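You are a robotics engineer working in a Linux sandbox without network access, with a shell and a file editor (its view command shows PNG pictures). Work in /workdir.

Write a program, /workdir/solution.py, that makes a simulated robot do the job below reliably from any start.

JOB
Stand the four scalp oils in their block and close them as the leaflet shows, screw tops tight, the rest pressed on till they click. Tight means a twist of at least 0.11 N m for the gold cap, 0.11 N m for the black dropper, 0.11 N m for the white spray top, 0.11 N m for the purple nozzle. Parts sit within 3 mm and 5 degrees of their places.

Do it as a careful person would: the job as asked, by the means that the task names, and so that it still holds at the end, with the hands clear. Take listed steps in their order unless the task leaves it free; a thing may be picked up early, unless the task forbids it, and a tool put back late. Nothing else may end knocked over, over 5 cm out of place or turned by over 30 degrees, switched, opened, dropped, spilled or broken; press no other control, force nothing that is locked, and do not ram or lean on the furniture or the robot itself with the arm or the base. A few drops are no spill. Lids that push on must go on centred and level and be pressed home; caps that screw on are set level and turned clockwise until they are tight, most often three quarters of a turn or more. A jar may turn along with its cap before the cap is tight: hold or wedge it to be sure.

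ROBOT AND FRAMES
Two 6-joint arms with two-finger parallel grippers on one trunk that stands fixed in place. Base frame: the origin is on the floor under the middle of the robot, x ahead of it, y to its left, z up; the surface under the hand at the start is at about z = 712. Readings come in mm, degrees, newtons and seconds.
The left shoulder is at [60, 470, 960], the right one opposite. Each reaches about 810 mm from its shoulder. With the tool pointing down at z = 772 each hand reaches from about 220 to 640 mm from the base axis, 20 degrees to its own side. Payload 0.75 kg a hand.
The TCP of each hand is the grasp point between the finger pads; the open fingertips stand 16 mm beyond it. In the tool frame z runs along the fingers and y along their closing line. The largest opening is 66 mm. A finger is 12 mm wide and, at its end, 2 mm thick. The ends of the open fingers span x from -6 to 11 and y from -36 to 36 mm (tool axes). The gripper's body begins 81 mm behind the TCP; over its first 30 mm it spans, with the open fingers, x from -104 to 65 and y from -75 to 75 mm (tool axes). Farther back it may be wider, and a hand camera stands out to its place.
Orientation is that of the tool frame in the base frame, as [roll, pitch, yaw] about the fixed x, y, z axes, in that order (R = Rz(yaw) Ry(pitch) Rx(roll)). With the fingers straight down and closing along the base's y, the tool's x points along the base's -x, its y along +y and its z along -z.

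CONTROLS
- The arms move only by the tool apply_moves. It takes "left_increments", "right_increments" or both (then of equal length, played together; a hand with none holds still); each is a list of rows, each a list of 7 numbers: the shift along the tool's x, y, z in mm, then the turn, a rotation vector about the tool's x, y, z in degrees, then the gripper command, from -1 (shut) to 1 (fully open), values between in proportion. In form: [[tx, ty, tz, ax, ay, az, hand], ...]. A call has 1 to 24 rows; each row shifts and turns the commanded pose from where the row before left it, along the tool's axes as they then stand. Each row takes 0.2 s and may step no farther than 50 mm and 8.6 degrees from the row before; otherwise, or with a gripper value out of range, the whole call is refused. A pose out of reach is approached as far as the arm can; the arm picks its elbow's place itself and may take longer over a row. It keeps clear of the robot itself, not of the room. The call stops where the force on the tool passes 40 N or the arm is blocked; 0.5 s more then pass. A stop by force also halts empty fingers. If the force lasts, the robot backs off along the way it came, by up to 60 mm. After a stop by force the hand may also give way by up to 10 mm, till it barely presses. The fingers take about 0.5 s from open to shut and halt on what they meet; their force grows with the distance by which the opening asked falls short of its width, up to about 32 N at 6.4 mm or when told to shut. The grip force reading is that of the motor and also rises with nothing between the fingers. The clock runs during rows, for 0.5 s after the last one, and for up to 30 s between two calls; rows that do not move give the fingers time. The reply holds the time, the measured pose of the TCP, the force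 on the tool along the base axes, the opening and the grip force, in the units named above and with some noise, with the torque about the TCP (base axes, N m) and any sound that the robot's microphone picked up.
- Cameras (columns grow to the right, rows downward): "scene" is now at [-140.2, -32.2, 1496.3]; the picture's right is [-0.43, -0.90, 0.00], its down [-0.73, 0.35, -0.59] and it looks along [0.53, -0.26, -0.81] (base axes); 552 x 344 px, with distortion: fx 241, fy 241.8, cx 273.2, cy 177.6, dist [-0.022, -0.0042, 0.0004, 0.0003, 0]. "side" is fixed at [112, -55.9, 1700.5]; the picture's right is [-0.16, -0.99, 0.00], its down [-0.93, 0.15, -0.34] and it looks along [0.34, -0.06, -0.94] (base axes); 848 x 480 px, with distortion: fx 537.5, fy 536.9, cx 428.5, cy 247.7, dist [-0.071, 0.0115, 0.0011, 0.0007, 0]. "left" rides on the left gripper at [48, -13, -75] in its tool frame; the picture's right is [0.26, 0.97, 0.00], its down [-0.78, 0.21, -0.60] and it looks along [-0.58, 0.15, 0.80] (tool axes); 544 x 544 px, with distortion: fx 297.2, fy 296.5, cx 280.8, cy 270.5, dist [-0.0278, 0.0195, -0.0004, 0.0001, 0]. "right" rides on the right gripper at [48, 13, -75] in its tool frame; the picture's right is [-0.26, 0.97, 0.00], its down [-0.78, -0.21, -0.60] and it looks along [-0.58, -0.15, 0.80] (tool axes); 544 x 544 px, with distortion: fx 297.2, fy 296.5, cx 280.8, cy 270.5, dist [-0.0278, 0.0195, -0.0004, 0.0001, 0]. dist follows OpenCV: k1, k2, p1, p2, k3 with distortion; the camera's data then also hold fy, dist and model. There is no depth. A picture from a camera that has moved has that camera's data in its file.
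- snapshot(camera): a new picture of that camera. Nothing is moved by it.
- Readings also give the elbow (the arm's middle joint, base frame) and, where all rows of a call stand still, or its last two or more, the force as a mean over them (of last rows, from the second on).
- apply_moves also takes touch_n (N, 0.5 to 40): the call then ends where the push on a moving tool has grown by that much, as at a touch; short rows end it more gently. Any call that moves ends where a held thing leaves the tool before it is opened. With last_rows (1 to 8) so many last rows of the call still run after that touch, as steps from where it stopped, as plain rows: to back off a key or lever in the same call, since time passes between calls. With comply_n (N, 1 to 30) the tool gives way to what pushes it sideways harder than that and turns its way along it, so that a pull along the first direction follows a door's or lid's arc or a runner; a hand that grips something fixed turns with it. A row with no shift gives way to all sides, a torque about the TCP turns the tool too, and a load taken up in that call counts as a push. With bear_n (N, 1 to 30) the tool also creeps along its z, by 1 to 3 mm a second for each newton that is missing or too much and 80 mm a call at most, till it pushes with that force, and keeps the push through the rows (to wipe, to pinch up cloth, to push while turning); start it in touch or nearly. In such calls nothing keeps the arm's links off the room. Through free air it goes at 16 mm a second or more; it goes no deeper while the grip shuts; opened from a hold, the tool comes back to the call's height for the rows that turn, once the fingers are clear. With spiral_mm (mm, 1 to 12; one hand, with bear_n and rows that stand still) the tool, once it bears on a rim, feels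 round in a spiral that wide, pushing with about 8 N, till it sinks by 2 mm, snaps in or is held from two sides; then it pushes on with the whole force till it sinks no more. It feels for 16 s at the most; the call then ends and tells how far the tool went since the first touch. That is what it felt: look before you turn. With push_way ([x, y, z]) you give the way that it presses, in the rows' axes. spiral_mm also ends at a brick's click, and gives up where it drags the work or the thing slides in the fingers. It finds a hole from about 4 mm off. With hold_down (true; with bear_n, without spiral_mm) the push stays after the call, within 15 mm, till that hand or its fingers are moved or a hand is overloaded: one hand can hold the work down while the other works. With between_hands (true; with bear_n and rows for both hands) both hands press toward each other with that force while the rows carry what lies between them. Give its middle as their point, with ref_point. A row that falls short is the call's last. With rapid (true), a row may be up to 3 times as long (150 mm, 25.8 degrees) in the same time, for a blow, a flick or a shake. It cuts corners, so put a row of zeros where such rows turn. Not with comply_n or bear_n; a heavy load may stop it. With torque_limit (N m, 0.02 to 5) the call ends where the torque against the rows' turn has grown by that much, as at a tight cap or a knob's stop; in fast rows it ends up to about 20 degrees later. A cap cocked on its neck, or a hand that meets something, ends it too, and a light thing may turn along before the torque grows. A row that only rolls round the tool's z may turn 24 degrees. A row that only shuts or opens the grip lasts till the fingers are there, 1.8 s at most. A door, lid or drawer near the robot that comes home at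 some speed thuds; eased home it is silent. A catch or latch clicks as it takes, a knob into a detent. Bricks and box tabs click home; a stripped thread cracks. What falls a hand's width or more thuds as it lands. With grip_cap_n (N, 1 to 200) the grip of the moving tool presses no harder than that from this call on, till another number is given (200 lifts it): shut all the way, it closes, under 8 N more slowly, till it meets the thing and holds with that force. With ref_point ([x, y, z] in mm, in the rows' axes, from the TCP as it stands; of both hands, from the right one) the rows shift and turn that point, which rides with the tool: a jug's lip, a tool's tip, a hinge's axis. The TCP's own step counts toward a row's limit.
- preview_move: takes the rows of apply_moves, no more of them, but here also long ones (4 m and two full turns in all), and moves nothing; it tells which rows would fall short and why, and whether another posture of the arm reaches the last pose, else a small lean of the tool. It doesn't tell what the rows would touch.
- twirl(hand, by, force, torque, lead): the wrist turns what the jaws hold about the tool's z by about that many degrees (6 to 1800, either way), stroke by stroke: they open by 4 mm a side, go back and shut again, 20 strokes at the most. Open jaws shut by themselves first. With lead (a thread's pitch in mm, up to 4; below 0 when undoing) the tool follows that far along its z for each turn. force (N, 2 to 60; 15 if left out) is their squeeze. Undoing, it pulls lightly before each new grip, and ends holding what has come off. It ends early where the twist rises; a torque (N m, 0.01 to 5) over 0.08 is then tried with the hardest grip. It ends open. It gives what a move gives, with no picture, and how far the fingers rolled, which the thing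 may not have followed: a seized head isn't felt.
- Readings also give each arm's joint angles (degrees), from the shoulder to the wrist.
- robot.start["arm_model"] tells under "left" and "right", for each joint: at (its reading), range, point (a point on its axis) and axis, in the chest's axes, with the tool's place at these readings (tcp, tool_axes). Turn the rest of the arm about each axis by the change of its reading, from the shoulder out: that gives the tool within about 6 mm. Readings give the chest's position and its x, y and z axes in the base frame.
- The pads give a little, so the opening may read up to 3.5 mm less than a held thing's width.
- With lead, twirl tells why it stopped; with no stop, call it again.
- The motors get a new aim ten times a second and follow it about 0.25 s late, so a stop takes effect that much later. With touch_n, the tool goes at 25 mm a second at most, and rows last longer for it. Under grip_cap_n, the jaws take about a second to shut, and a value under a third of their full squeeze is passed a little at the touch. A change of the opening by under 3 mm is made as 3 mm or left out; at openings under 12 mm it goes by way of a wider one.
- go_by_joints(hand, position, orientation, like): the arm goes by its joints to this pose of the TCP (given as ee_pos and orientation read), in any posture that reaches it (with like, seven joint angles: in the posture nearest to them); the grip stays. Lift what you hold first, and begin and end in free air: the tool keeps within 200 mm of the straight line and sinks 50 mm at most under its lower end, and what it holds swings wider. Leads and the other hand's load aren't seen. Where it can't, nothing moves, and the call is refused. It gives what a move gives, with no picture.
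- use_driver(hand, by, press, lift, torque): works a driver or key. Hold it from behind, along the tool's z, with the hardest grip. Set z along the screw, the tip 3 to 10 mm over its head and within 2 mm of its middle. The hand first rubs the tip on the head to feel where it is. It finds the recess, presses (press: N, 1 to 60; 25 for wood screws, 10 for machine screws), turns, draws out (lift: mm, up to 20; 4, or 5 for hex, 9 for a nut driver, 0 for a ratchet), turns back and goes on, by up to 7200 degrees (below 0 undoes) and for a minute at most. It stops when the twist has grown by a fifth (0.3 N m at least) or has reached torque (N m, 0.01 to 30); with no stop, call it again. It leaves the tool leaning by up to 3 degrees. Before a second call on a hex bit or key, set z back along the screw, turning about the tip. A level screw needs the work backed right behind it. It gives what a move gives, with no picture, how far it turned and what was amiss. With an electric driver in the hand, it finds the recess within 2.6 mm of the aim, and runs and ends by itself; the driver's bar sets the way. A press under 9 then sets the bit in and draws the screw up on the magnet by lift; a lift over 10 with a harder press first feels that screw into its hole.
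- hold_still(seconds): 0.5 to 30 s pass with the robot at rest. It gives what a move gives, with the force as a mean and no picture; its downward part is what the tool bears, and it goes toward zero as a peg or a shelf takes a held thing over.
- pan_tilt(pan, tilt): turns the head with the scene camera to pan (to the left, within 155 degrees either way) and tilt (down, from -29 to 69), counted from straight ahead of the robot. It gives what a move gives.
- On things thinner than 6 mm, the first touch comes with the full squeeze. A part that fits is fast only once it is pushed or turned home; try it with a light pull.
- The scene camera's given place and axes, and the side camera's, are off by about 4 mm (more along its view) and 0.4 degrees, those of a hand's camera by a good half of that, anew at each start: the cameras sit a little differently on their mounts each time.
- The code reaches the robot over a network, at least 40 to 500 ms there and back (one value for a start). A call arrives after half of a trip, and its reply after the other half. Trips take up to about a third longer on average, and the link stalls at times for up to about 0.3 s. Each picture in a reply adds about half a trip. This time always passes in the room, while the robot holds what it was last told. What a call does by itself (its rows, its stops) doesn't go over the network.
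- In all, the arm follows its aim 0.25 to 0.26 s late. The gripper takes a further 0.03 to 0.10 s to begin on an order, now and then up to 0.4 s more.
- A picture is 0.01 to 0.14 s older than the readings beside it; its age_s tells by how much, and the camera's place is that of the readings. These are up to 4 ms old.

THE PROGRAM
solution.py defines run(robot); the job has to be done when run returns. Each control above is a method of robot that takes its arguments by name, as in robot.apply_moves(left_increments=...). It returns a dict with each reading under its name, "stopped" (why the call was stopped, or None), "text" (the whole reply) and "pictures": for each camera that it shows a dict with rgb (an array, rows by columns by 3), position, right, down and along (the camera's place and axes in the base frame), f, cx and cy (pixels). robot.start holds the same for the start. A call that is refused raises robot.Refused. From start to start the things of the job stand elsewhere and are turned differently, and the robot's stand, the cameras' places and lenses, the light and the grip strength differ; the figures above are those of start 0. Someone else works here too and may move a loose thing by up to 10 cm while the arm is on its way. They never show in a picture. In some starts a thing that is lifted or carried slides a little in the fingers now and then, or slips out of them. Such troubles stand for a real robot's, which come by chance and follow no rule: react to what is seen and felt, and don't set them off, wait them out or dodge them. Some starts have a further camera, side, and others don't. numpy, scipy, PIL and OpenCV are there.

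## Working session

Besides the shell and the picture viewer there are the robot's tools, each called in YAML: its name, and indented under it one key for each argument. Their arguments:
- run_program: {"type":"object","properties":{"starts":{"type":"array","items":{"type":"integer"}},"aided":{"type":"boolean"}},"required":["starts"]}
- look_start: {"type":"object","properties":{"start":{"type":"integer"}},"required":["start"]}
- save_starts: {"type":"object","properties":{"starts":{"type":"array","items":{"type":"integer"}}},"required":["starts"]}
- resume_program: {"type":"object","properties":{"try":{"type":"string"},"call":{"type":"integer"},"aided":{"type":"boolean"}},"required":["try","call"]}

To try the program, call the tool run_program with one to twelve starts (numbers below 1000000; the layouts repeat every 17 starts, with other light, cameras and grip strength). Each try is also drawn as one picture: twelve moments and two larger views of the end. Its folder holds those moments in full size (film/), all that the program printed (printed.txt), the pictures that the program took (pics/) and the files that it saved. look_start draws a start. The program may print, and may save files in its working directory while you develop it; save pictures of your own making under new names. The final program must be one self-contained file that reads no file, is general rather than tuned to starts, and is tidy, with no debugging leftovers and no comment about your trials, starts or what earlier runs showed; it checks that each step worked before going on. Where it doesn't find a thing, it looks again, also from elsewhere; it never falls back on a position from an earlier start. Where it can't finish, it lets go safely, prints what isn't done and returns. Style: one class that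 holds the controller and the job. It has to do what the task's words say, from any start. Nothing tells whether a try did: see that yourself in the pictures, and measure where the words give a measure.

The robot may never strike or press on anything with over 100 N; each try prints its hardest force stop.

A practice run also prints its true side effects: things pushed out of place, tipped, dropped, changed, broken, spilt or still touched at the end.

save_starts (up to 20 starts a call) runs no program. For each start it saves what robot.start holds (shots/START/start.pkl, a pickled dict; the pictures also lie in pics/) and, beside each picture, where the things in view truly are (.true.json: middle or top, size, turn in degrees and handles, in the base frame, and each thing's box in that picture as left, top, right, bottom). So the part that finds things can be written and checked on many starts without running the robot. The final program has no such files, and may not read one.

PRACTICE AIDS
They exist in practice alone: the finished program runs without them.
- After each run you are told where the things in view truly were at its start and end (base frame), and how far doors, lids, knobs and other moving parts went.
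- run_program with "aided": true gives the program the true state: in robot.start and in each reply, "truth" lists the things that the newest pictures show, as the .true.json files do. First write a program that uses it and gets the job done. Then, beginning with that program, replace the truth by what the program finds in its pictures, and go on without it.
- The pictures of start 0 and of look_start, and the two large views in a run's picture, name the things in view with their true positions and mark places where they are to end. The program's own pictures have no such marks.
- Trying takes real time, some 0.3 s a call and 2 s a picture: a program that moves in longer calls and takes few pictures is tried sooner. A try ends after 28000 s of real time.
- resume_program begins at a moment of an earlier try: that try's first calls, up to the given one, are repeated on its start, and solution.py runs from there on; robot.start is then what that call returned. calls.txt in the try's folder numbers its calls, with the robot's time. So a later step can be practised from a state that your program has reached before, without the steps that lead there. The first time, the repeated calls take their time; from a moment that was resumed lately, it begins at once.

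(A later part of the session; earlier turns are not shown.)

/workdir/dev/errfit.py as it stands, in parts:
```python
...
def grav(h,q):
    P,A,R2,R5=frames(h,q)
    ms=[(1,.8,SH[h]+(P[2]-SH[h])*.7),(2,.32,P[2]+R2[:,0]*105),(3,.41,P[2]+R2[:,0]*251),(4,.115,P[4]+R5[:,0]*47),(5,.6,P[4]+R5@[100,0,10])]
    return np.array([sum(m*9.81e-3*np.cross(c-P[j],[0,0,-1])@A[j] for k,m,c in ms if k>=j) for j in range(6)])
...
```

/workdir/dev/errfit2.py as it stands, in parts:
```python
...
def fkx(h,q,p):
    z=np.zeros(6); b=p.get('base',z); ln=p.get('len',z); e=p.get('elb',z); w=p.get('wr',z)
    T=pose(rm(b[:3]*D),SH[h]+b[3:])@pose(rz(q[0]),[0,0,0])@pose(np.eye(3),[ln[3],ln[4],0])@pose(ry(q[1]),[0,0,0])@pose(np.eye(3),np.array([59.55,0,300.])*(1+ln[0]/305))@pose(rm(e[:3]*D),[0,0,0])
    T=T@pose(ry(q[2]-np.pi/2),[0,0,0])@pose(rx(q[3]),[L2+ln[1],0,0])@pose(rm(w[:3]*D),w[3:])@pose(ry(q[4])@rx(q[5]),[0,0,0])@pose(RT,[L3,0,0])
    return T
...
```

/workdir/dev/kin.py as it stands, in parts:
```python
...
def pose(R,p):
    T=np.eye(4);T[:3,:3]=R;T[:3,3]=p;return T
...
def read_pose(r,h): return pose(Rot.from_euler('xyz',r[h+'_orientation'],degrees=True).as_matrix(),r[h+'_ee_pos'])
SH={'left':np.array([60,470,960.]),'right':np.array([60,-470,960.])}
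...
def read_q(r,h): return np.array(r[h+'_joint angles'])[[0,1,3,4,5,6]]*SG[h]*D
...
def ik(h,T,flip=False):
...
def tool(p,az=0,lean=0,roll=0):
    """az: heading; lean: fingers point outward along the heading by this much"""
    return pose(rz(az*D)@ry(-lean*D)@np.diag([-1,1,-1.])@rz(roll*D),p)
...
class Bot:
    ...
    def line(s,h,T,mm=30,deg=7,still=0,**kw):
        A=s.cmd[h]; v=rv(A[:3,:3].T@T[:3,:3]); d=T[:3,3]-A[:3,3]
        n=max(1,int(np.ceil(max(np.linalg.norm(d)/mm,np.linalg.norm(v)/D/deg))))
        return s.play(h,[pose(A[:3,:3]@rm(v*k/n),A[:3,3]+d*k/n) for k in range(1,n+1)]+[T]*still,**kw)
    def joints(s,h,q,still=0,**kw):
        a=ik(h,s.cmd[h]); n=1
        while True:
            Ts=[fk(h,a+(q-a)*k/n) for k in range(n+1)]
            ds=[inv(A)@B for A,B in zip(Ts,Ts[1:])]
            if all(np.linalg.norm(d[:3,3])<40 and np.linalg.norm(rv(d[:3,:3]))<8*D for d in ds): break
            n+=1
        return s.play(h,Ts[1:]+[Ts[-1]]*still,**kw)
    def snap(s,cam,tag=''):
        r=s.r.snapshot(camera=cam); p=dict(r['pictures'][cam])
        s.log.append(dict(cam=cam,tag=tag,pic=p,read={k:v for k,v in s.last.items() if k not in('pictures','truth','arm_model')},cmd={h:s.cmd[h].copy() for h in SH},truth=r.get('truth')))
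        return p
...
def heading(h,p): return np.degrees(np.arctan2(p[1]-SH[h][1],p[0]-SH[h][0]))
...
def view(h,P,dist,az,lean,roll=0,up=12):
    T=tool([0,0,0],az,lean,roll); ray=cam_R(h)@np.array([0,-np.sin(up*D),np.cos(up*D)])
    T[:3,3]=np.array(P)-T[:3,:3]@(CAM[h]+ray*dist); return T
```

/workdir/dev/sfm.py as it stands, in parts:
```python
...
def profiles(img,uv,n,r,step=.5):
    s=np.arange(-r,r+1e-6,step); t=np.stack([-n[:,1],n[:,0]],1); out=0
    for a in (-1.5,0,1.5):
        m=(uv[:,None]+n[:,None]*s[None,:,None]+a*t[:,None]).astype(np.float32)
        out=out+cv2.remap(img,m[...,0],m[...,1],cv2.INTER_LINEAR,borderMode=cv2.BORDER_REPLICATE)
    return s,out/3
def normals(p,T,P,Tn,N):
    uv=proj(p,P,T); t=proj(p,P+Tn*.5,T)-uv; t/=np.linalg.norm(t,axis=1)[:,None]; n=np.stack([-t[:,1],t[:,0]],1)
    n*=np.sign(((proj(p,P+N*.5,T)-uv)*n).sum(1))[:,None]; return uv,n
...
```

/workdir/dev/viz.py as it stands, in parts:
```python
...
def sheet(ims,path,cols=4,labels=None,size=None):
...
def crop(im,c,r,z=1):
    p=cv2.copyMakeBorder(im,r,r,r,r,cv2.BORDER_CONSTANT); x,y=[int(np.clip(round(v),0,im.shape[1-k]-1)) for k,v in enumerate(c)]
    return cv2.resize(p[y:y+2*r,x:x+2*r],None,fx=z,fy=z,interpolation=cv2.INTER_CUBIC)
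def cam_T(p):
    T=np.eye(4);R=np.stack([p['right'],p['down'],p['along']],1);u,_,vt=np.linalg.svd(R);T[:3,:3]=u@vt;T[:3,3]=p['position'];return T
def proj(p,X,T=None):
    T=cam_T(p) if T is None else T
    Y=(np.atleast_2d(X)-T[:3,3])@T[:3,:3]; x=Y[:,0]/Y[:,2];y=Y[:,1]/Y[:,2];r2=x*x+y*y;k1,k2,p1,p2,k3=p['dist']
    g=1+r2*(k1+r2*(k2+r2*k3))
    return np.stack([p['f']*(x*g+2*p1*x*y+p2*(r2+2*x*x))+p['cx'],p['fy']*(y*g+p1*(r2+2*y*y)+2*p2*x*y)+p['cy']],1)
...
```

View /workdir/tmp/a.png

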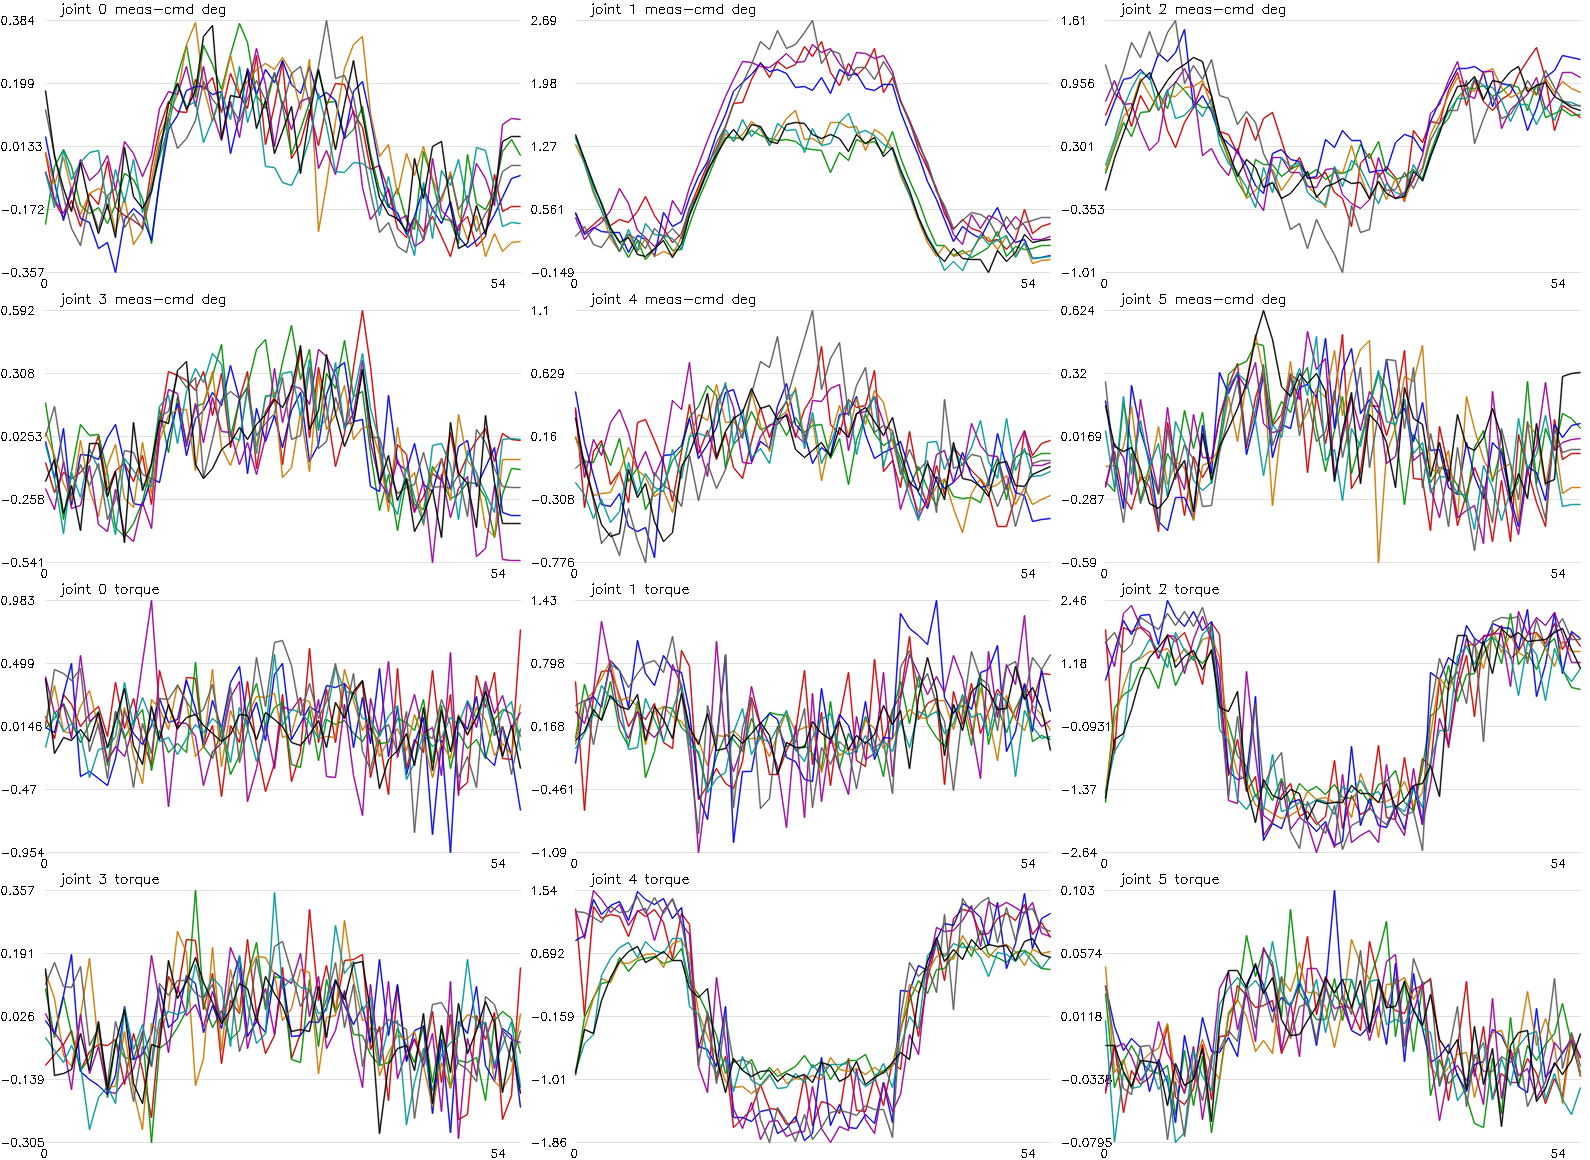

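```bash
cd /workdir; python3 - <<'E'
import sys; sys.path.insert(0,'dev')
from errfit import *
O=[pickle.load(open(f'runs/006_start{s}/out.pkl','rb')) for s in (5,8)]
n=len(O[0])//4
E=[];C=[]
for o in O:
    for k in range(4):
        d=o[k*n:(k+1)*n]; m=np.array([x[2] for x in d])/D; c=np.array([x[1] for x in d])/D
        if k==1 and o is O[1]:
            for j in (0,1,2,5): print(j,np.diff(m[:,j])[14:38])
        e=(m-c)[22:36]; e-=e.mean(0); E.append(e)
        q=d[28][1]; h=d[0][0]
        C.append([np.r_[(fk(h,q+x*D)-fk(h,q))[:3,3],rv(fk(h,q+x*D)[:3,:3]@fk(h,q)[:3,:3].T)/D] for x in e])
E=np.array(E);C=np.array(C)
print('joint sd',E.reshape(-1,6).std(0),'cart sd',C.reshape(-1,6).std(0))
print('lag1',[(E[:,1:,j]*E[:,:-1,j]).mean()/E[:,:,j].var() for j in range(6)])
print(np.corrcoef(E.reshape(-1,6).T)); print(np.corrcoef(C.reshape(-1,6).T))
E
```

```text
0 [ 0.   -0.19 -0.11 -0.24 -0.06 -0.05 -0.2   0.03 -0.29 -0.04 -0.34 -0.13 -0.17 -0.13 -0.07 -0.04  0.01 -0.22 -0.26 -0.13 -0.1  -0.13  0.11 -0.01]
1 [-0.01 -0.02 -0.   -0.38 -0.01 -0.44 -0.14 -0.46 -0.   -0.33 -0.23 -0.51  0.02 -0.44 -0.23 -0.01 -0.15 -0.47 -0.21 -0.31 -0.35 -0.3  -0.01 -0.  ]
2 [ 0.16  0.09  0.04  0.66 -0.01  0.61  0.16  0.29 -0.06  0.16  0.21  0.65  0.04  0.52  0.16  0.05  0.08  0.46  0.15  0.23  0.57  0.07  0.01  0.02]
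5 [-0.19 -0.29 -0.44 -0.52 -0.   -0.31 -0.03 -0.14 -0.38  0.03 -0.85 -0.2  -0.49  0.1  -0.34 -0.04 -0.09 -0.49 -0.27 -0.13 -0.51 -0.2   0.01  0.33]
joint sd [0.1  0.13 0.19 0.14 0.19 0.2 ] cart sd [0.54 0.47 0.49 0.12 0.13 0.14]
lag1 [np.float64(0.2696308269078688), np.float64(0.20162457486651075), np.float64(0.2828293182321579), np.float64(-0.06925964149878233), np.float64(0.07029929246515729), np.float64(0.020913506545161383)]
[[ 1.   -0.04  0.06 -0.59  0.05  0.7 ]
 [-0.04  1.   -0.85  0.09  0.67  0.02]
 [ 0.06 -0.85  1.   -0.04 -0.87  0.03]
 [-0.59  0.09 -0.04  1.    0.02 -0.52]
 [ 0.05  0.67 -0.87  0.02  1.    0.05]
 [ 0.7   0.02  0.03 -0.52  0.05  1.  ]]
[[ 1.    0.11 -0.1   0.09  0.06  0.06]
 [ 0.11  1.   -0.09  0.04  0.13 -0.08]
 [-0.1  -0.09  1.   -0.11 -0.24  0.11]
 [ 0.09  0.04 -0.11  1.   -0.01 -0.09]
 [ 0.06  0.13 -0.24 -0.01  1.   -0.18]
 [ 0.06 -0.08  0.11 -0.09 -0.18  1.  ]]
```

```bash
cd /workdir
python3 - <<'E'
import sys; sys.path.insert(0,'dev')
from errfit import *
L=pickle.load(open('runs/005_start5/log.pkl','rb'))
np.set_printoptions(precision=3,suppress=True,linewidth=200)
for h in SH:
    M=np.array([inv(read_pose(l['read'],h))@cam_T(l['pic']) for l in L if l['cam']==h])
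    print(h,M[:,:3,3].mean(0),M[:,:3,3].std(0)); R=Rot.from_matrix(M[:,:3,:3]); print(R.mean().as_euler('xyz',degrees=True),(R*R.mean().inv()).as_rotvec(degrees=True).std(0))
    print(M[::5,:3,3].T)
    F=np.array([(inv(fk(h,read_q(l['read'],h)))@cam_T(l['pic']))[:3,3] for l in L if l['cam']==h]); print('via joints',F.mean(0),F.std(0))
    F=np.array([read_pose(l['read'],h)[:3,3]-fk(h,read_q(l['read'],h))[:3,3] for l in L if l['cam']==h]); print('ee-fk',F.mean(0),F.std(0))
    q=[ (read_pose(l['read'],h)[:3,3]-(cam_T(l['pic'])@inv(M.mean(0)))[:3,3]) for l in L if l['cam']==h]; print('base-frame diff',np.mean(q,0),np.std(q,0))
E
```

```text
left [ 47.683 -12.346 -75.045] [0.389 0.231 0.155]
[-36.644   0.031  75.174] [0.035 0.05  0.027]
[[ 47.196  47.631  48.47   48.044  47.386  47.548  47.872  47.532  47.112]
 [-12.814 -12.207 -12.704 -12.118 -12.188 -12.057 -12.109 -12.919 -12.315]
 [-74.887 -75.061 -75.063 -75.448 -75.067 -75.016 -74.884 -74.738 -75.114]]
via joints [ 47.661 -12.29  -74.914] [0.412 0.277 0.276]
ee-fk [ 0.056  0.03  -0.077] [0.231 0.257 0.31 ]
base-frame diff [-0.274 -0.234  0.017] [0.215 0.264 0.157]
right [ 47.777  12.795 -75.555] [0.321 0.282 0.187]
[-36.657   0.012 104.824] [0.048 0.038 0.034]
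[[ 47.56   47.869  48.395  48.162  47.498  48.146  47.406]
 [ 13.126  12.704  12.971  12.902  13.042  12.029  13.205]
 [-75.621 -75.385 -75.312 -75.545 -75.48  -75.749 -75.605]]
via joints [ 47.75   12.817 -75.52 ] [0.345 0.265 0.318]
ee-fk [0.123 0.033 0.01 ] [0.275 0.221 0.32 ]
base-frame diff [ 0.196 -0.112 -0.046] [0.228 0.25  0.179]
```

```bash
cd /workdir; cat > solution.py <<'E'
import sys,pickle; sys.path.insert(0,'/workdir/dev')
from kin import *
def lookat(h,P,dist,az,lean,roll): return view(h,P,dist,az,lean,roll,up=15)
def run(robot):
    b=Bot(robot)
    b.joints('left',ik('left',tool([300,400,1000],az=0)))
    b.joints('right',ik('right',tool([300,-400,1000],az=0)))
    P=np.array([380,60,930.])
    X=lookat('right',P+[0,0,50],290,59,70,0); print(X[:3,3],ik('right',X)/D)
    b.joints('right',ik('right',X))
    for roll in (-30,15,60,105,150):
        T=tool(P,az=-52+0,lean=0,roll=roll); 
        for g in (1,-1):
            b.joints('left',ik('left',T),grip=g,still=4); b.snap('right','grip')
            if roll==-30: b.snap('left','own')
    for roll in (0,90):
        T=tool(P+[0,0,40],az=-90,lean=70,roll=roll)
        b.joints('left',ik('left',T),grip=1,still=4); b.snap('right','grip')
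    b.joints('right',ik('right',tool([300,-400,1000],az=0)))
    T=tool([380,250,900],az=-30)
    b.joints('left',ik('left',T))
    for g in (1,.6,.2,-.2,-.6,-1):
        b.line('left',T,grip=g,still=4); b.snap('left','open'); print(g,b.last['left_finger_gap'],b.last['left_grip_force'])
    for h in SH:
      for p,lean,roll in [([300,100,950],0,150),([280,200,960],-15,120),([330,330,950],-30,0)]:
        s=1 if h=='left' else -1; p=np.array(p)*[1,s,1]
        b.joints(h,ik(h,tool(p,heading(h,p),lean,roll*s)),grip=1,still=1); b.snap(h,'plat')
      b.joints(h,ik(h,tool([300,400*s,1000],az=0)))
    b.snap('scene','scene'); b.snap('side','side')
    pickle.dump(b.log,open('log.pkl','wb'))
E
python3 - <<'E'
import sys; sys.path.insert(0,'dev')
from kin import *
np.set_printoptions(precision=1,suppress=True)
P=np.array([380,60,930.]);X=view('right',P+[0,0,50],290,59,70,0,15); print(X[:3,3],ik('right',X)/D)
for roll in (-30,15,60,105,150): print(ik('left',tool(P,-52,0,roll))/D)
for roll in (0,90): print(ik('left',tool(P+[0,0,40],-90,70,roll))/D)
E
```

```text
[ 264.5 -106.1  993.3] [  62.    -9.4  142.2 -172.7   23.   174.3]
[-52.   35.5  62.1   0.   82.4 -30. ]
[-52.   35.5  62.1   0.   82.4  15. ]
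[-52.   35.5  62.1   0.   82.4  60. ]
[-52.   35.5  62.1   0.   82.4 105. ]
[-52.   35.5  62.1   0.   82.4 150. ]
[-34.8  19.  109.2 -94.7  50.7 123.6]
[ -34.8   19.   109.2  -94.7   50.7 -146.4]
```

```bash
cd /workdir; sed -i 's/up=15)/up=0)/; s/P+\[0,0,50\],290,59,70,0/P+[0,0,60],290,59,44,0/' solution.py; python3 - <<'E'
import sys; sys.path.insert(0,'dev')
from kin import *
np.set_printoptions(precision=1,suppress=True)
P=np.array([380,60,930.]);X=view('right',P+[0,0,60],290,59,44,0,0); print(X[:3,3],ik('right',X)/D)
for h in SH:
  for p,lean,roll in [([300,100,950],0,150),([280,200,960],-15,120),([330,330,950],-30,0)]:
    s=1 if h=='left' else -1; p=np.array(p)*[1,s,1]; print(ik(h,tool(p,heading(h,p),lean,roll*s))/D)
E
```

```text
[ 253.1  -92.  1019.5] [ 64.9 -10.4 120.4  -9.2  26.4  12.4]
[-57.   18.3  86.4   0.   75.3 150. ]
[-50.8  10.7  97.    0.   87.4 120. ]
[-27.4  13.3  99.3   0.   97.4  -0. ]
[  57.    18.3   86.4    0.    75.3 -150. ]
[  50.8   10.7   97.    -0.    87.4 -120. ]
[27.4 13.3 99.3 -0.  97.4  0. ]
```

run_program:
  starts: [5]
  aided: true

```text
start 5: the program ran to its end; ended at 115 s after 62 calls; force stops 0; side effects: none; picture: runs/007_start5/film.png
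truly, at the start (base frame, mm): brown square bottle middle [444.0, 304.0, 752.0], turned 31.0 degrees; blue square bottle middle [570.0, 216.0, 752.0], turned 146.0 degrees; green square bottle middle [618.0, 338.0, 760.0], turned -14.0 degrees; pink square bottle middle [317.0, 157.0, 762.0], turned -107.0 degrees; roller ball plug middle [409.0, -142.0, 795.0], turned 13.0 degrees; gold cap middle [590.0, 107.0, 724.0], turned -65.0 degrees; black dropper middle [422.0, -196.0, 787.0], turned 13.0 degrees; white spray top middle [435.0, -249.0, 776.0], turned 13.0 degrees; clear spray cover middle [313.0, 62.0, 724.0], turned 140.0 degrees; purple nozzle middle [290.0, -161.0, 723.0], turned -65.0 degrees; red tip cap middle [530.0, -261.0, 719.0], turned 71.0 degrees; dropper stand middle [422.0, -196.0, 752.0], turned -77.0 degrees; marble bottle block middle [446.0, 90.0, 729.0], turned -90.0 degrees; brass leg middle [296.0, -400.0, 765.0], turned 0.0 degrees; brass leg middle [296.0, -450.0, 765.0], turned 0.0 degrees
truly, at the end (base frame, mm): brown square bottle middle [444.0, 304.0, 752.0], turned 31.0 degrees; blue square bottle middle [570.0, 216.0, 752.0], turned 146.0 degrees; green square bottle middle [618.0, 338.0, 760.0], turned -14.0 degrees; pink square bottle middle [317.0, 157.0, 762.0], turned -107.0 degrees; roller ball plug middle [409.0, -142.0, 795.0], turned 13.0 degrees; gold cap middle [590.0, 107.0, 724.0], turned -65.0 degrees; black dropper middle [422.0, -196.0, 787.0], turned 13.0 degrees; white spray top middle [435.0, -249.0, 776.0], turned 13.0 degrees; clear spray cover middle [313.0, 62.0, 724.0], turned 140.0 degrees; purple nozzle middle [290.0, -161.0, 723.0], turned -65.0 degrees; red tip cap middle [530.0, -261.0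, 719.0], turned 71.0 degrees; brass leg middle [296.0, -400.0, 765.0], turned 0.0 degrees; brass leg middle [296.0, -450.0, 765.0], turned 0.0 degrees; brass leg middle [296.0, -500.0, 765.0], turned 0.0 degrees; brass leg middle [296.0, -550.0, 765.0], turned 0.0 degrees; leg block middle [296.0, -475.0, 722.0], turned -90.0 degrees
[ 253.05254188  -92.01063584 1019.46596017] [ 64.85671248 -10.42538204 120.43821824  -9.16373755  26.42917922
  12.43987748]
1 65.5 0.2
0.6 52.5 0.1
0.2 39.5 0.2
-0.2 26.5 0.0
-0.6 13.5 0.0
-1 0.0 17.9
```

```bash
cd /workdir; cat > dev/cal5.py <<'E'
import sys; sys.path.insert(0,'/workdir/dev')
from errfit2 import *
def nominal(h): return pose(Rot.from_euler('xyz',[-36.65,0,75.17 if h=='left' else 104.83],degrees=True).as_matrix(),[47.7,-12.6 if h=='left' else 12.6,-75.3])
def tool_true(h,r,x):
    q=read_q(r,h); p={'base':x[12:18]}
    return fkx(h,q+x[:6]*D,p)@inv(fk(h,q))@read_pose(r,h)
def cam_true(h,r,x,T0=None):
    if T0 is not None:
        q=read_q(r,h); return fkx(h,q+x[:6]*D,{'base':x[12:18]})@inv(fk(h,q))@T0@inv(nominal(h))@pose(rm(x[6:9]*D),x[9:12])@nominal(h)
    return tool_true(h,r,x)@pose(rm(x[6:9]*D),x[9:12])@nominal(h)
def fit5(h,usecam=False,P=np.array([446,90,746,1.])):
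    data=[d for d in pickle.load(open('/workdir/tmp/true5.pkl','rb')) if d[0]==h]
    def res(x):
        out=[]
        for _,r,T0,T,_ in data:
            E=cam_true(h,r,x,T0 if usecam else None); out.append(np.r_[rv(E[:3,:3]@T[:3,:3].T)/D*3,(E@inv(T)@P-P)[:3]])
        return np.array(out)
    pr=np.r_[[4]*6,[.25]*3,[4]*3,[1]*3,[6]*3]
    x=least_squares(lambda x:np.r_[res(x).ravel()/.15,x/pr],np.zeros(18)).x
    r=res(x); print(h,usecam,r[:,:3].std(0)/3,r[:,3:].std(0),x); return x
if __name__=='__main__':
    for h in SH: fit5(h,False)
    pickle.dump({h:fit5(h,True) for h in SH},open('/workdir/tmp/cal5.pkl','wb'))
E
python3 dev/cal5.py; python3 - <<'E'
import sys; sys.path.insert(0,'dev')
from cal5 import *
C=pickle.load(open('tmp/cal5.pkl','rb')); L=pickle.load(open('runs/007_start5/log.pkl','rb'))
ims=[]
for l in [l for l in L if l['tag']=='grip']:
    Tc=cam_true('right',l['read'],C['right'],cam_T(l['pic'])); Tl=tool_true('left',l['read'],C['left'])
    im=cv2.resize(np.ascontiguousarray(((l['pic']['rgb']/255.)**.55*255).astype(np.uint8)),None,fx=2,fy=2,interpolation=cv2.INTER_CUBIC); g=l['read']['left_finger_gap']/2
    X=np.array([[x,y,16.] for x in(-6,6) for y in (-g,g)]+[[48,-13,-75],[0,0,0],[-104,0,-81],[0,75,-81],[0,-75,-81]])
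    for u in proj(l['pic'],X@Tl[:3,:3].T+Tl[:3,3],Tc): cv2.circle(im,(int(2*u[0]+1),int(2*u[1]+1)),2,(0,255,0),-1)
    c=proj(l['pic'],Tl[:3,3]-60*Tl[:3,2],Tc)[0]*2
    ims.append(crop(im,c,260))
sheet([ims[i] for i in (0,2,4,5,8,11)],'tmp/a.png',3)
E
```

```text
left False [0.04 0.04 0.04] [0.17 0.16 0.17] [ 0.92  0.49  0.17 -3.08 -0.74 -3.56  0.03  0.19 -0.04 -0.95 -0.68  8.09 -0.17  0.46  0.06  1.65  2.79  8.03]
right False [0.05 0.06 0.04] [0.14 0.17 0.23] [-1.16 -0.06  0.05  3.98 -0.72 -6.9  -0.08  0.19 -0.04  2.06 -0.11 -0.35  0.32  0.96 -0.07  0.55 -4.24  8.72]
left True [0.03 0.03 0.02] [0.14 0.12 0.17] [ 0.88  0.52  0.24 -3.07 -0.79 -3.57  0.02  0.17 -0.05 -1.01 -0.56  8.09 -0.23  0.45  0.05  1.54  2.49  8.56]
right True [0.06 0.06 0.03] [0.16 0.19 0.11] [-1.13 -0.34  0.1   4.04 -0.66 -6.88 -0.06  0.15 -0.05  2.08 -0.08 -1.33  0.1   1.06 -0.07  1.53 -4.06  7.45]
```

View /workdir/tmp/a.png

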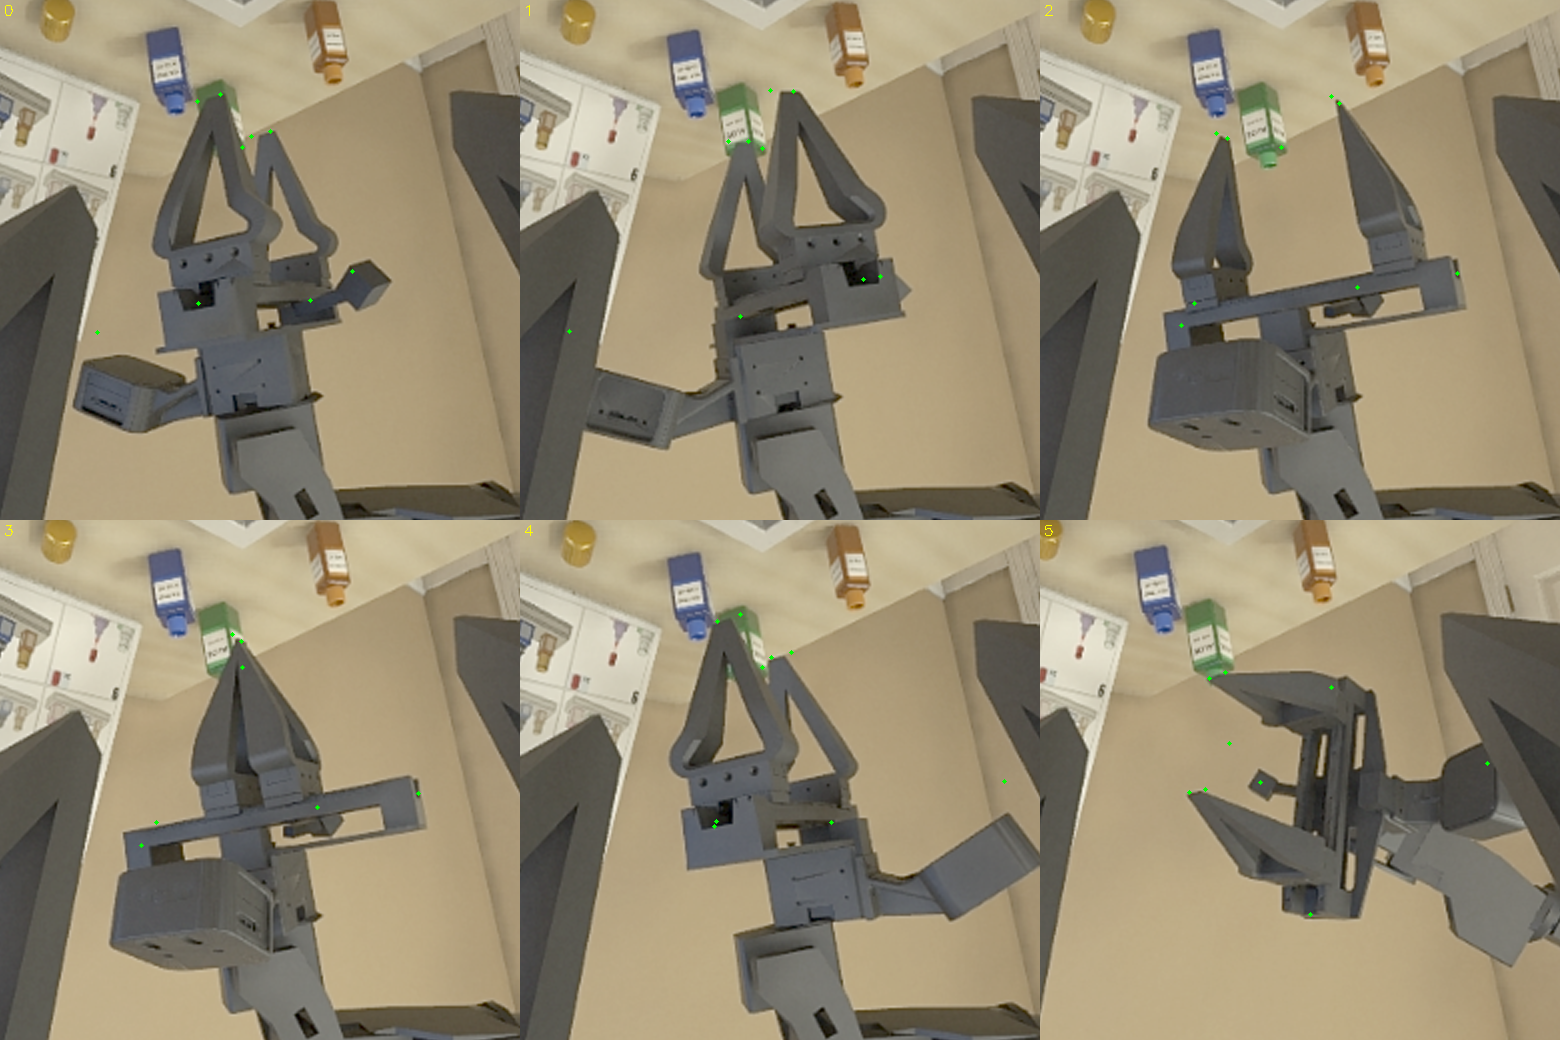

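```bash
cd /workdir; cat >> dev/viz.py <<'E'
def rectify(p,Tc,O,U,V,ur,vr,z=4,grid=10,gamma=1.):
    u=np.arange(ur[0],ur[1],1/z);v=np.arange(vr[0],vr[1],1/z); uu,vv=np.meshgrid(u,v)
    X=np.array(O)+uu.reshape(-1,1)*np.array(U)+vv.reshape(-1,1)*np.array(V)
    m=proj(p,X,Tc).reshape(*uu.shape,2).astype(np.float32)
    im=cv2.remap(((p['rgb']/255.)**gamma*255).astype(np.uint8),m[...,0],m[...,1],cv2.INTER_CUBIC); ov=im.copy()
    for a in range(int(np.ceil(ur[0]/grid))*grid,int(ur[1]),grid):
        x=int(round((a-ur[0])*z)); cv2.line(ov,(x,0),(x,im.shape[0]),(0,255,255) if a else (255,0,0)); cv2.putText(im,str(a),(x+1,im.shape[0]-4),0,.35,(255,255,255))
    for a in range(int(np.ceil(vr[0]/grid))*grid,int(vr[1]),grid):
        y=int(round((a-vr[0])*z)); cv2.line(ov,(0,y),(im.shape[1],y),(0,255,255) if a else (255,0,0)); cv2.putText(im,str(a),(0,y-1),0,.35,(255,255,255))
    return cv2.addWeighted(im,.78,ov,.22,0)
E
python3 - <<'E'
import sys; sys.path.insert(0,'dev')
from cal5 import *
C=pickle.load(open('tmp/cal5.pkl','rb')); L=pickle.load(open('runs/007_start5/log.pkl','rb'))
G=[l for l in L if l['tag']=='grip']; ims=[]
def rel(l): return inv(tool_true('left',l['read'],C['left']))@cam_true('right',l['read'],C['right'],cam_T(l['pic']))
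for l in G: print(rel(l)[:3,3])
ims.append(rectify(G[1]['pic'],rel(G[1]),[0,0,0],[1,0,0],[0,0,-1],(-115,75),(-22,175),gamma=.55))
ims.append(rectify(G[7]['pic'],rel(G[7]),[0,0,0],[0,1,0],[0,0,-1],(-95,95),(-22,175),gamma=.55))
ims.append(rectify(G[9]['pic'],rel(G[9]),[0,0,0],[1,0,0],[0,0,-1],(-115,75),(-22,175),gamma=.55))
ims.append(rectify(G[4]['pic'],rel(G[4]),[0,0,0],[0,1,0],[0,0,-1],(-95,95),(-22,175),gamma=.55))
sheet(ims,'tmp/a.png',2)
E
```

```text
[ 104.51 -278.68  -96.12]
[ 105.11 -278.66  -97.9 ]
[-120.44 -272.05  -98.58]
[-121.71 -271.48  -99.2 ]
[-277.26 -107.78  -98.52]
[-278.04 -106.08  -98.67]
[-272.74  120.26 -100.73]
[-272.15  120.75 -101.2 ]
[-106.88  277.35 -100.65]
[-106.87  277.23 -100.52]
[-125.96 -217.35  190.5 ]
[-216.45  127.44  190.6 ]
```

View /workdir/tmp/a.png

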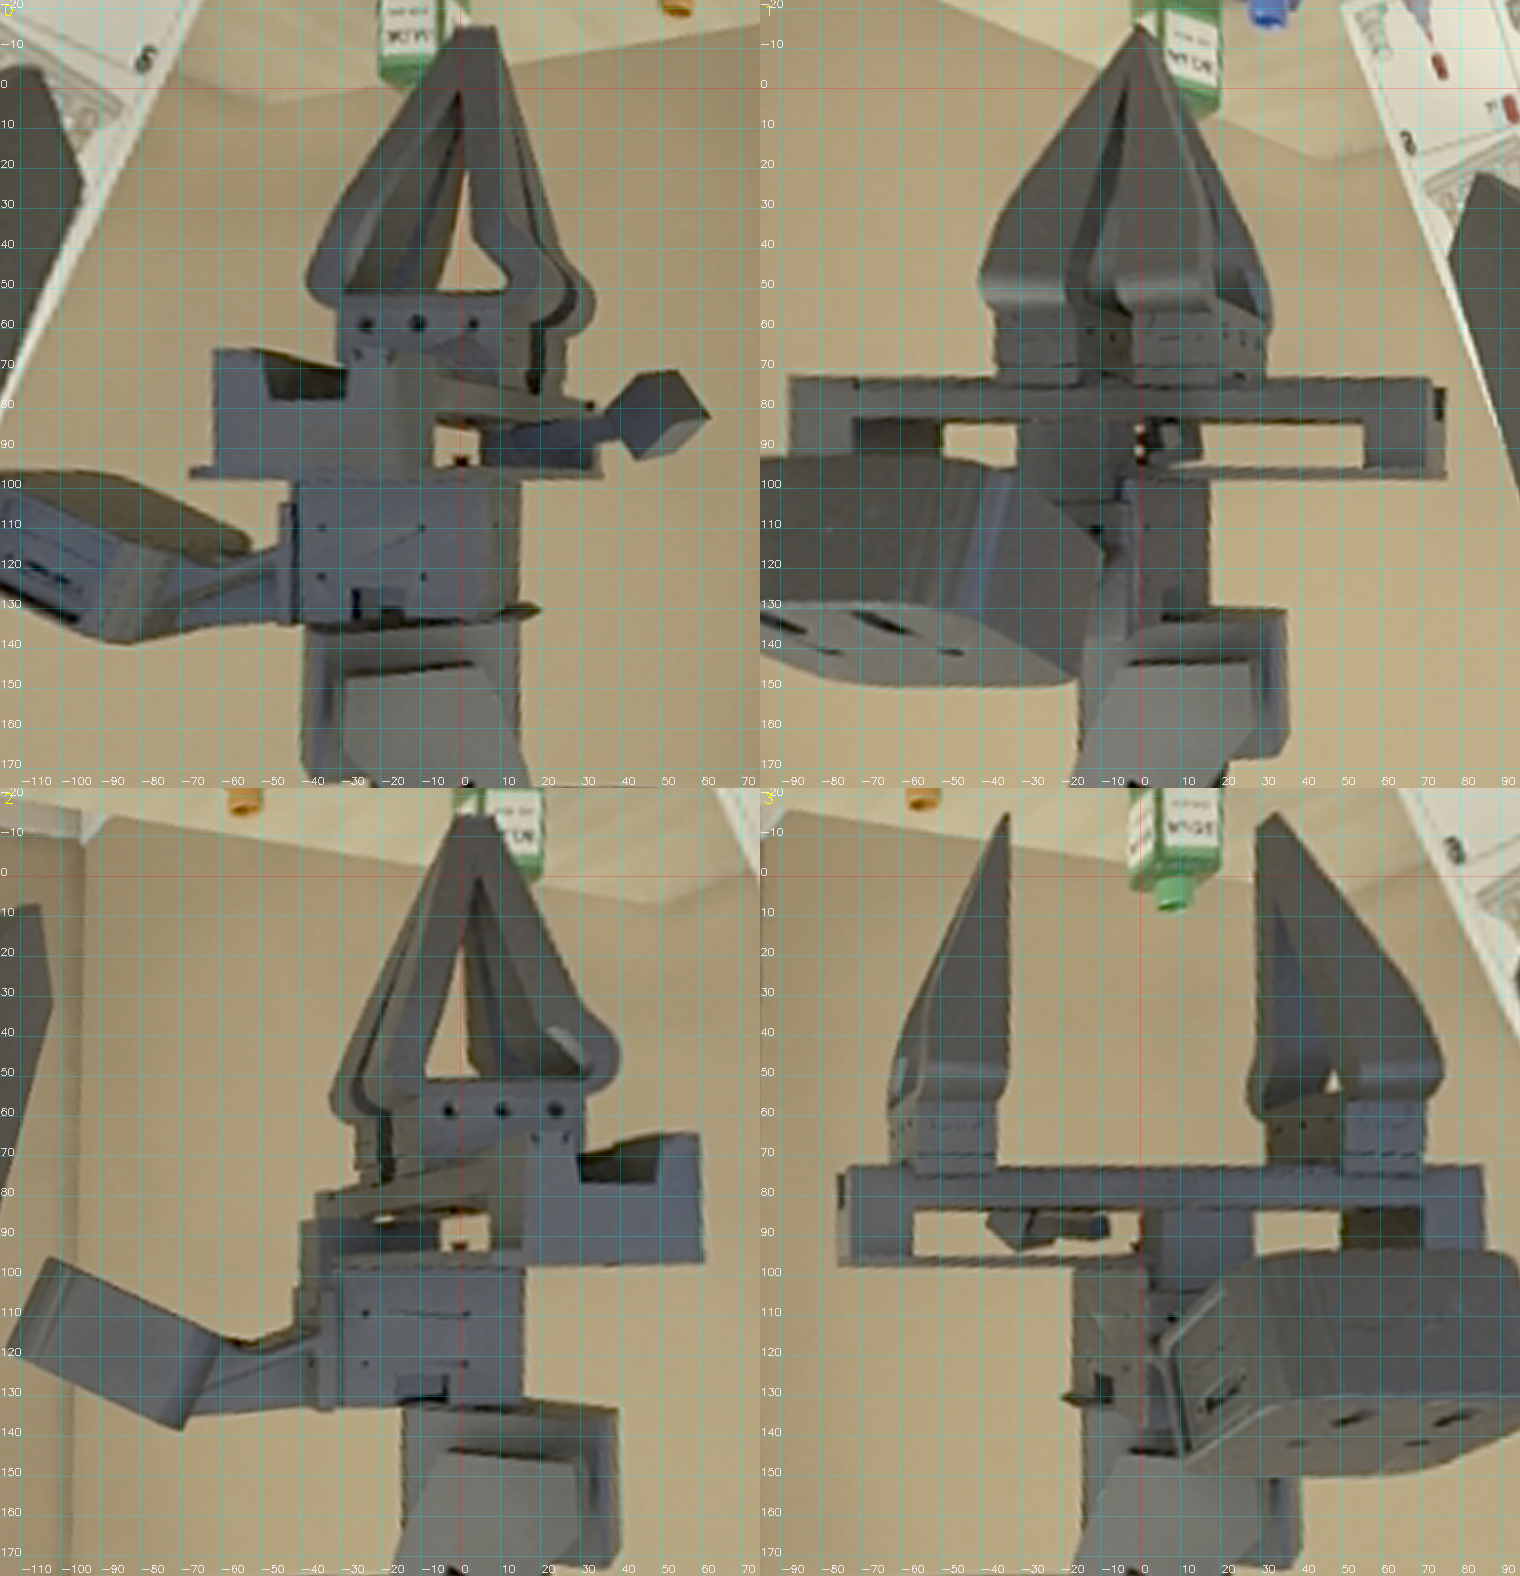

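```bash
cd /workdir
cat > dev/fingerfit.py <<'E'
import sys; sys.path.insert(0,'dev')
from cal5 import *
from sfm import profiles
C=pickle.load(open('tmp/cal5.pkl','rb')); L7=pickle.load(open('runs/007_start5/log.pkl','rb')); L5=pickle.load(open('runs/005_start5/log.pkl','rb'))
V=[l for l in L7 if l['tag']=='open'][:5]+[l for l in L5 if l['tag']=='block'][::3]
def pts(g,gap):
    xa,xb,zt,sa,sb,yb,sy,y0=g; P=[];T=[];N=[]
    for s in(-1,1):
        for t in np.linspace(2,30,12):
            P.append([xa-sa*t,s*(gap/2+y0),zt-t]);T.append([-sa,0,-1]);N.append([-1,0,0])
            P.append([xb+sb*t,s*(gap/2+y0+yb+sy*t),zt-t]);T.append([sb,s*sy,-1]);N.append([1,0,0])
        for t in np.linspace(.15,.85,8): P.append([xa+(xb-xa)*t,s*(gap/2+y0),zt]);T.append([1,0,0]);N.append([0,-s,.2])
    return map(lambda a:np.array(a,float),(P,T,N))
from sfm import normals
g=np.array([-2,9,16,.37,.28,1.2,.42,0]); g0=g.copy()
for l in V:
    l['T']=pose(rm(C[l['cam']][6:9]*D),C[l['cam']][9:12])@nominal(l['cam']); l['gap']=l['read'][l['cam']+'_finger_gap']
    l['img']=cv2.GaussianBlur(l['pic']['rgb'].astype(np.float32).mean(2),(0,0),.7)
for r in (14,8,4,3,3):
    M=[]
    for l in V:
        P,T,N=pts(g,l['gap']); uv,n=normals(l['pic'],l['T'],P,T,N); s,pr=profiles(l['img'],uv,n,r); d=pr[:,2:]-pr[:,:-2]; k=np.clip(d.argmax(1),1,d.shape[1]-2); i=np.arange(len(k))
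        a,b,c=d[i,k-1],d[i,k],d[i,k+1]; M.append((uv+n*(s[1:-1][k]+.5*np.clip(.5*(a-c)/np.minimum(a-2*b+c,-1e-6),-1,1))[:,None],n,b>12))
    f=lambda g:[((proj(l['pic'],next(pts(g,l['gap'])),l['T'])-e)*n).sum(1)*ok for l,(e,n,ok) in zip(V,M)]
    g=least_squares(lambda g:np.r_[np.concatenate(f(g)),(g-g0)/np.array([2,2,.3,.1,.1,.5,.1,.3])],g,loss='cauchy',f_scale=1).x
    print(g,np.median(np.abs(np.concatenate(f(g)))))
for l,r in zip(V,f(g)):
    r=r.reshape(2,-1); print(l['cam'],l['gap'],np.c_[np.median(r[:,0:24:2],1),np.median(r[:,1:24:2],1),np.median(r[:,24:],1)].ravel())
ims=[]
for l in (V[0],V[3],V[-1]):
    im=cv2.resize(l['pic']['rgb'],None,fx=2,fy=2,interpolation=cv2.INTER_CUBIC)
    for u in proj(l['pic'],next(pts(g,l['gap'])),l['T']): cv2.circle(im,(int(2*u[0]+1),int(2*u[1]+1)),1,(0,255,0),-1)
    ims.append(im[300:800,100:1000])
sheet(ims,'tmp/a.png',3,size=540)
# friction
O=[pickle.load(open(f'runs/006_start{s}/out.pkl','rb')) for s in (5,8)]; n=len(O[0])//4
for o in O:
  for k in range(4):
    d=o[k*n:(k+1)*n]; e=np.array([x[2]-x[1] for x in d])/D; G=grav(d[0][0],d[0][1]); a=np.r_[e[8:13],e[46:52]].mean(0); b=e[23:37].mean(0)
    print(G[1:5],'mid',(a+b)/2,'half',np.abs(a-b)/2)
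E
python3 dev/fingerfit.py
```

```text
[-1.27  8.38 16.06  0.19  0.2   1.18  0.45 -0.03] 0.4578394152976032
[-1.47  8.4  16.06  0.21  0.21  1.15  0.42 -0.03] 0.41160693512941937
[-1.45  8.41 16.03  0.21  0.2   1.13  0.43 -0.04] 0.4014704445318156
[-1.4   8.44 15.97  0.21  0.2   1.15  0.43 -0.07] 0.3536332826905356
[-1.39  8.44 15.94  0.21  0.2   1.17  0.43 -0.07] 0.35344534009357753
left 65.5 [ 0.    0.42 -0.17  0.02 -0.23 -0.43]
left 52.5 [ 0.31  0.21 -0.44  0.59 -0.19  0.  ]
left 39.5 [ 0.    0.05 -0.32  1.12 -0.16  0.48]
left 26.5 [ 0.   -0.16 -0.43  1.54 -0.09  0.49]
left 13.5 [ 0.   -0.39 -0.23  0.64 -0.13  0.48]
left 66.0 [ 0.    0.53 -0.26 -0.02 -0.25  0.58]
left 66.0 [ 0.76  0.5  -0.24  0.05 -0.14  0.67]
left 66.0 [ 0.    0.53 -0.24 -0.05 -0.2   0.54]
left 66.0 [ 1.17  0.54 -0.24 -0.06 -0.13  0.58]
left 66.0 [ 0.79  0.59 -0.22 -0.01 -0.16  0.53]
left 66.0 [ 0.    0.46 -0.29 -0.08 -0.15  0.6 ]
left 66.0 [ 0.25  0.42 -0.26  0.03 -0.21  0.63]
right 66.0 [-1.05  0.15  0.    0.79 -0.46 -0.63]
right 66.0 [-1.05  0.15 -1.05  0.78 -0.45 -0.61]
right 66.0 [-1.06  0.16 -1.06  0.45 -0.47 -0.69]
right 66.0 [-1.05  0.16 -1.05  0.77 -0.35 -0.73]
right 66.0 [-1.07  0.17 -1.05  0.82 -0.47 -0.39]
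[ 7.82  3.6  -0.05  0.22] mid [-0.04  1.26  0.42  0.04  0.1  -0.06] half [0.16 0.92 0.42 0.13 0.23 0.13]
[ 4.79  3.02 -0.01  0.06] mid [-0.01  0.69  0.43  0.02  0.01  0.01] half [0.14 0.57 0.36 0.3  0.15 0.05]
[7.82 3.6  0.05 0.22] mid [-0.02  1.16  0.58 -0.01  0.01  0.01] half [0.21 0.84 0.33 0.11 0.19 0.21]
[4.79 3.02 0.01 0.06] mid [-0.01  0.8   0.4  -0.05  0.03  0.03] half [0.19 0.64 0.47 0.13 0.25 0.17]
[ 7.82  3.6  -0.05  0.22] mid [-0.01  1.33  0.33 -0.07  0.19  0.  ] half [0.09 0.94 0.42 0.26 0.11 0.11]
[ 4.79  3.02 -0.01  0.06] mid [-0.04  0.81  0.28  0.    0.11 -0.  ] half [0.04 0.59 0.38 0.2  0.13 0.08]
[7.82 3.6  0.05 0.22] mid [ 0.01  1.32  0.31  0.    0.15 -0.02] half [0.18 0.98 0.7  0.13 0.44 0.15]
[4.79 3.02 0.01 0.06] mid [-0.03  0.72  0.46  0.02 -0.04 -0.04] half [0.14 0.65 0.57 0.15 0.23 0.12]
```

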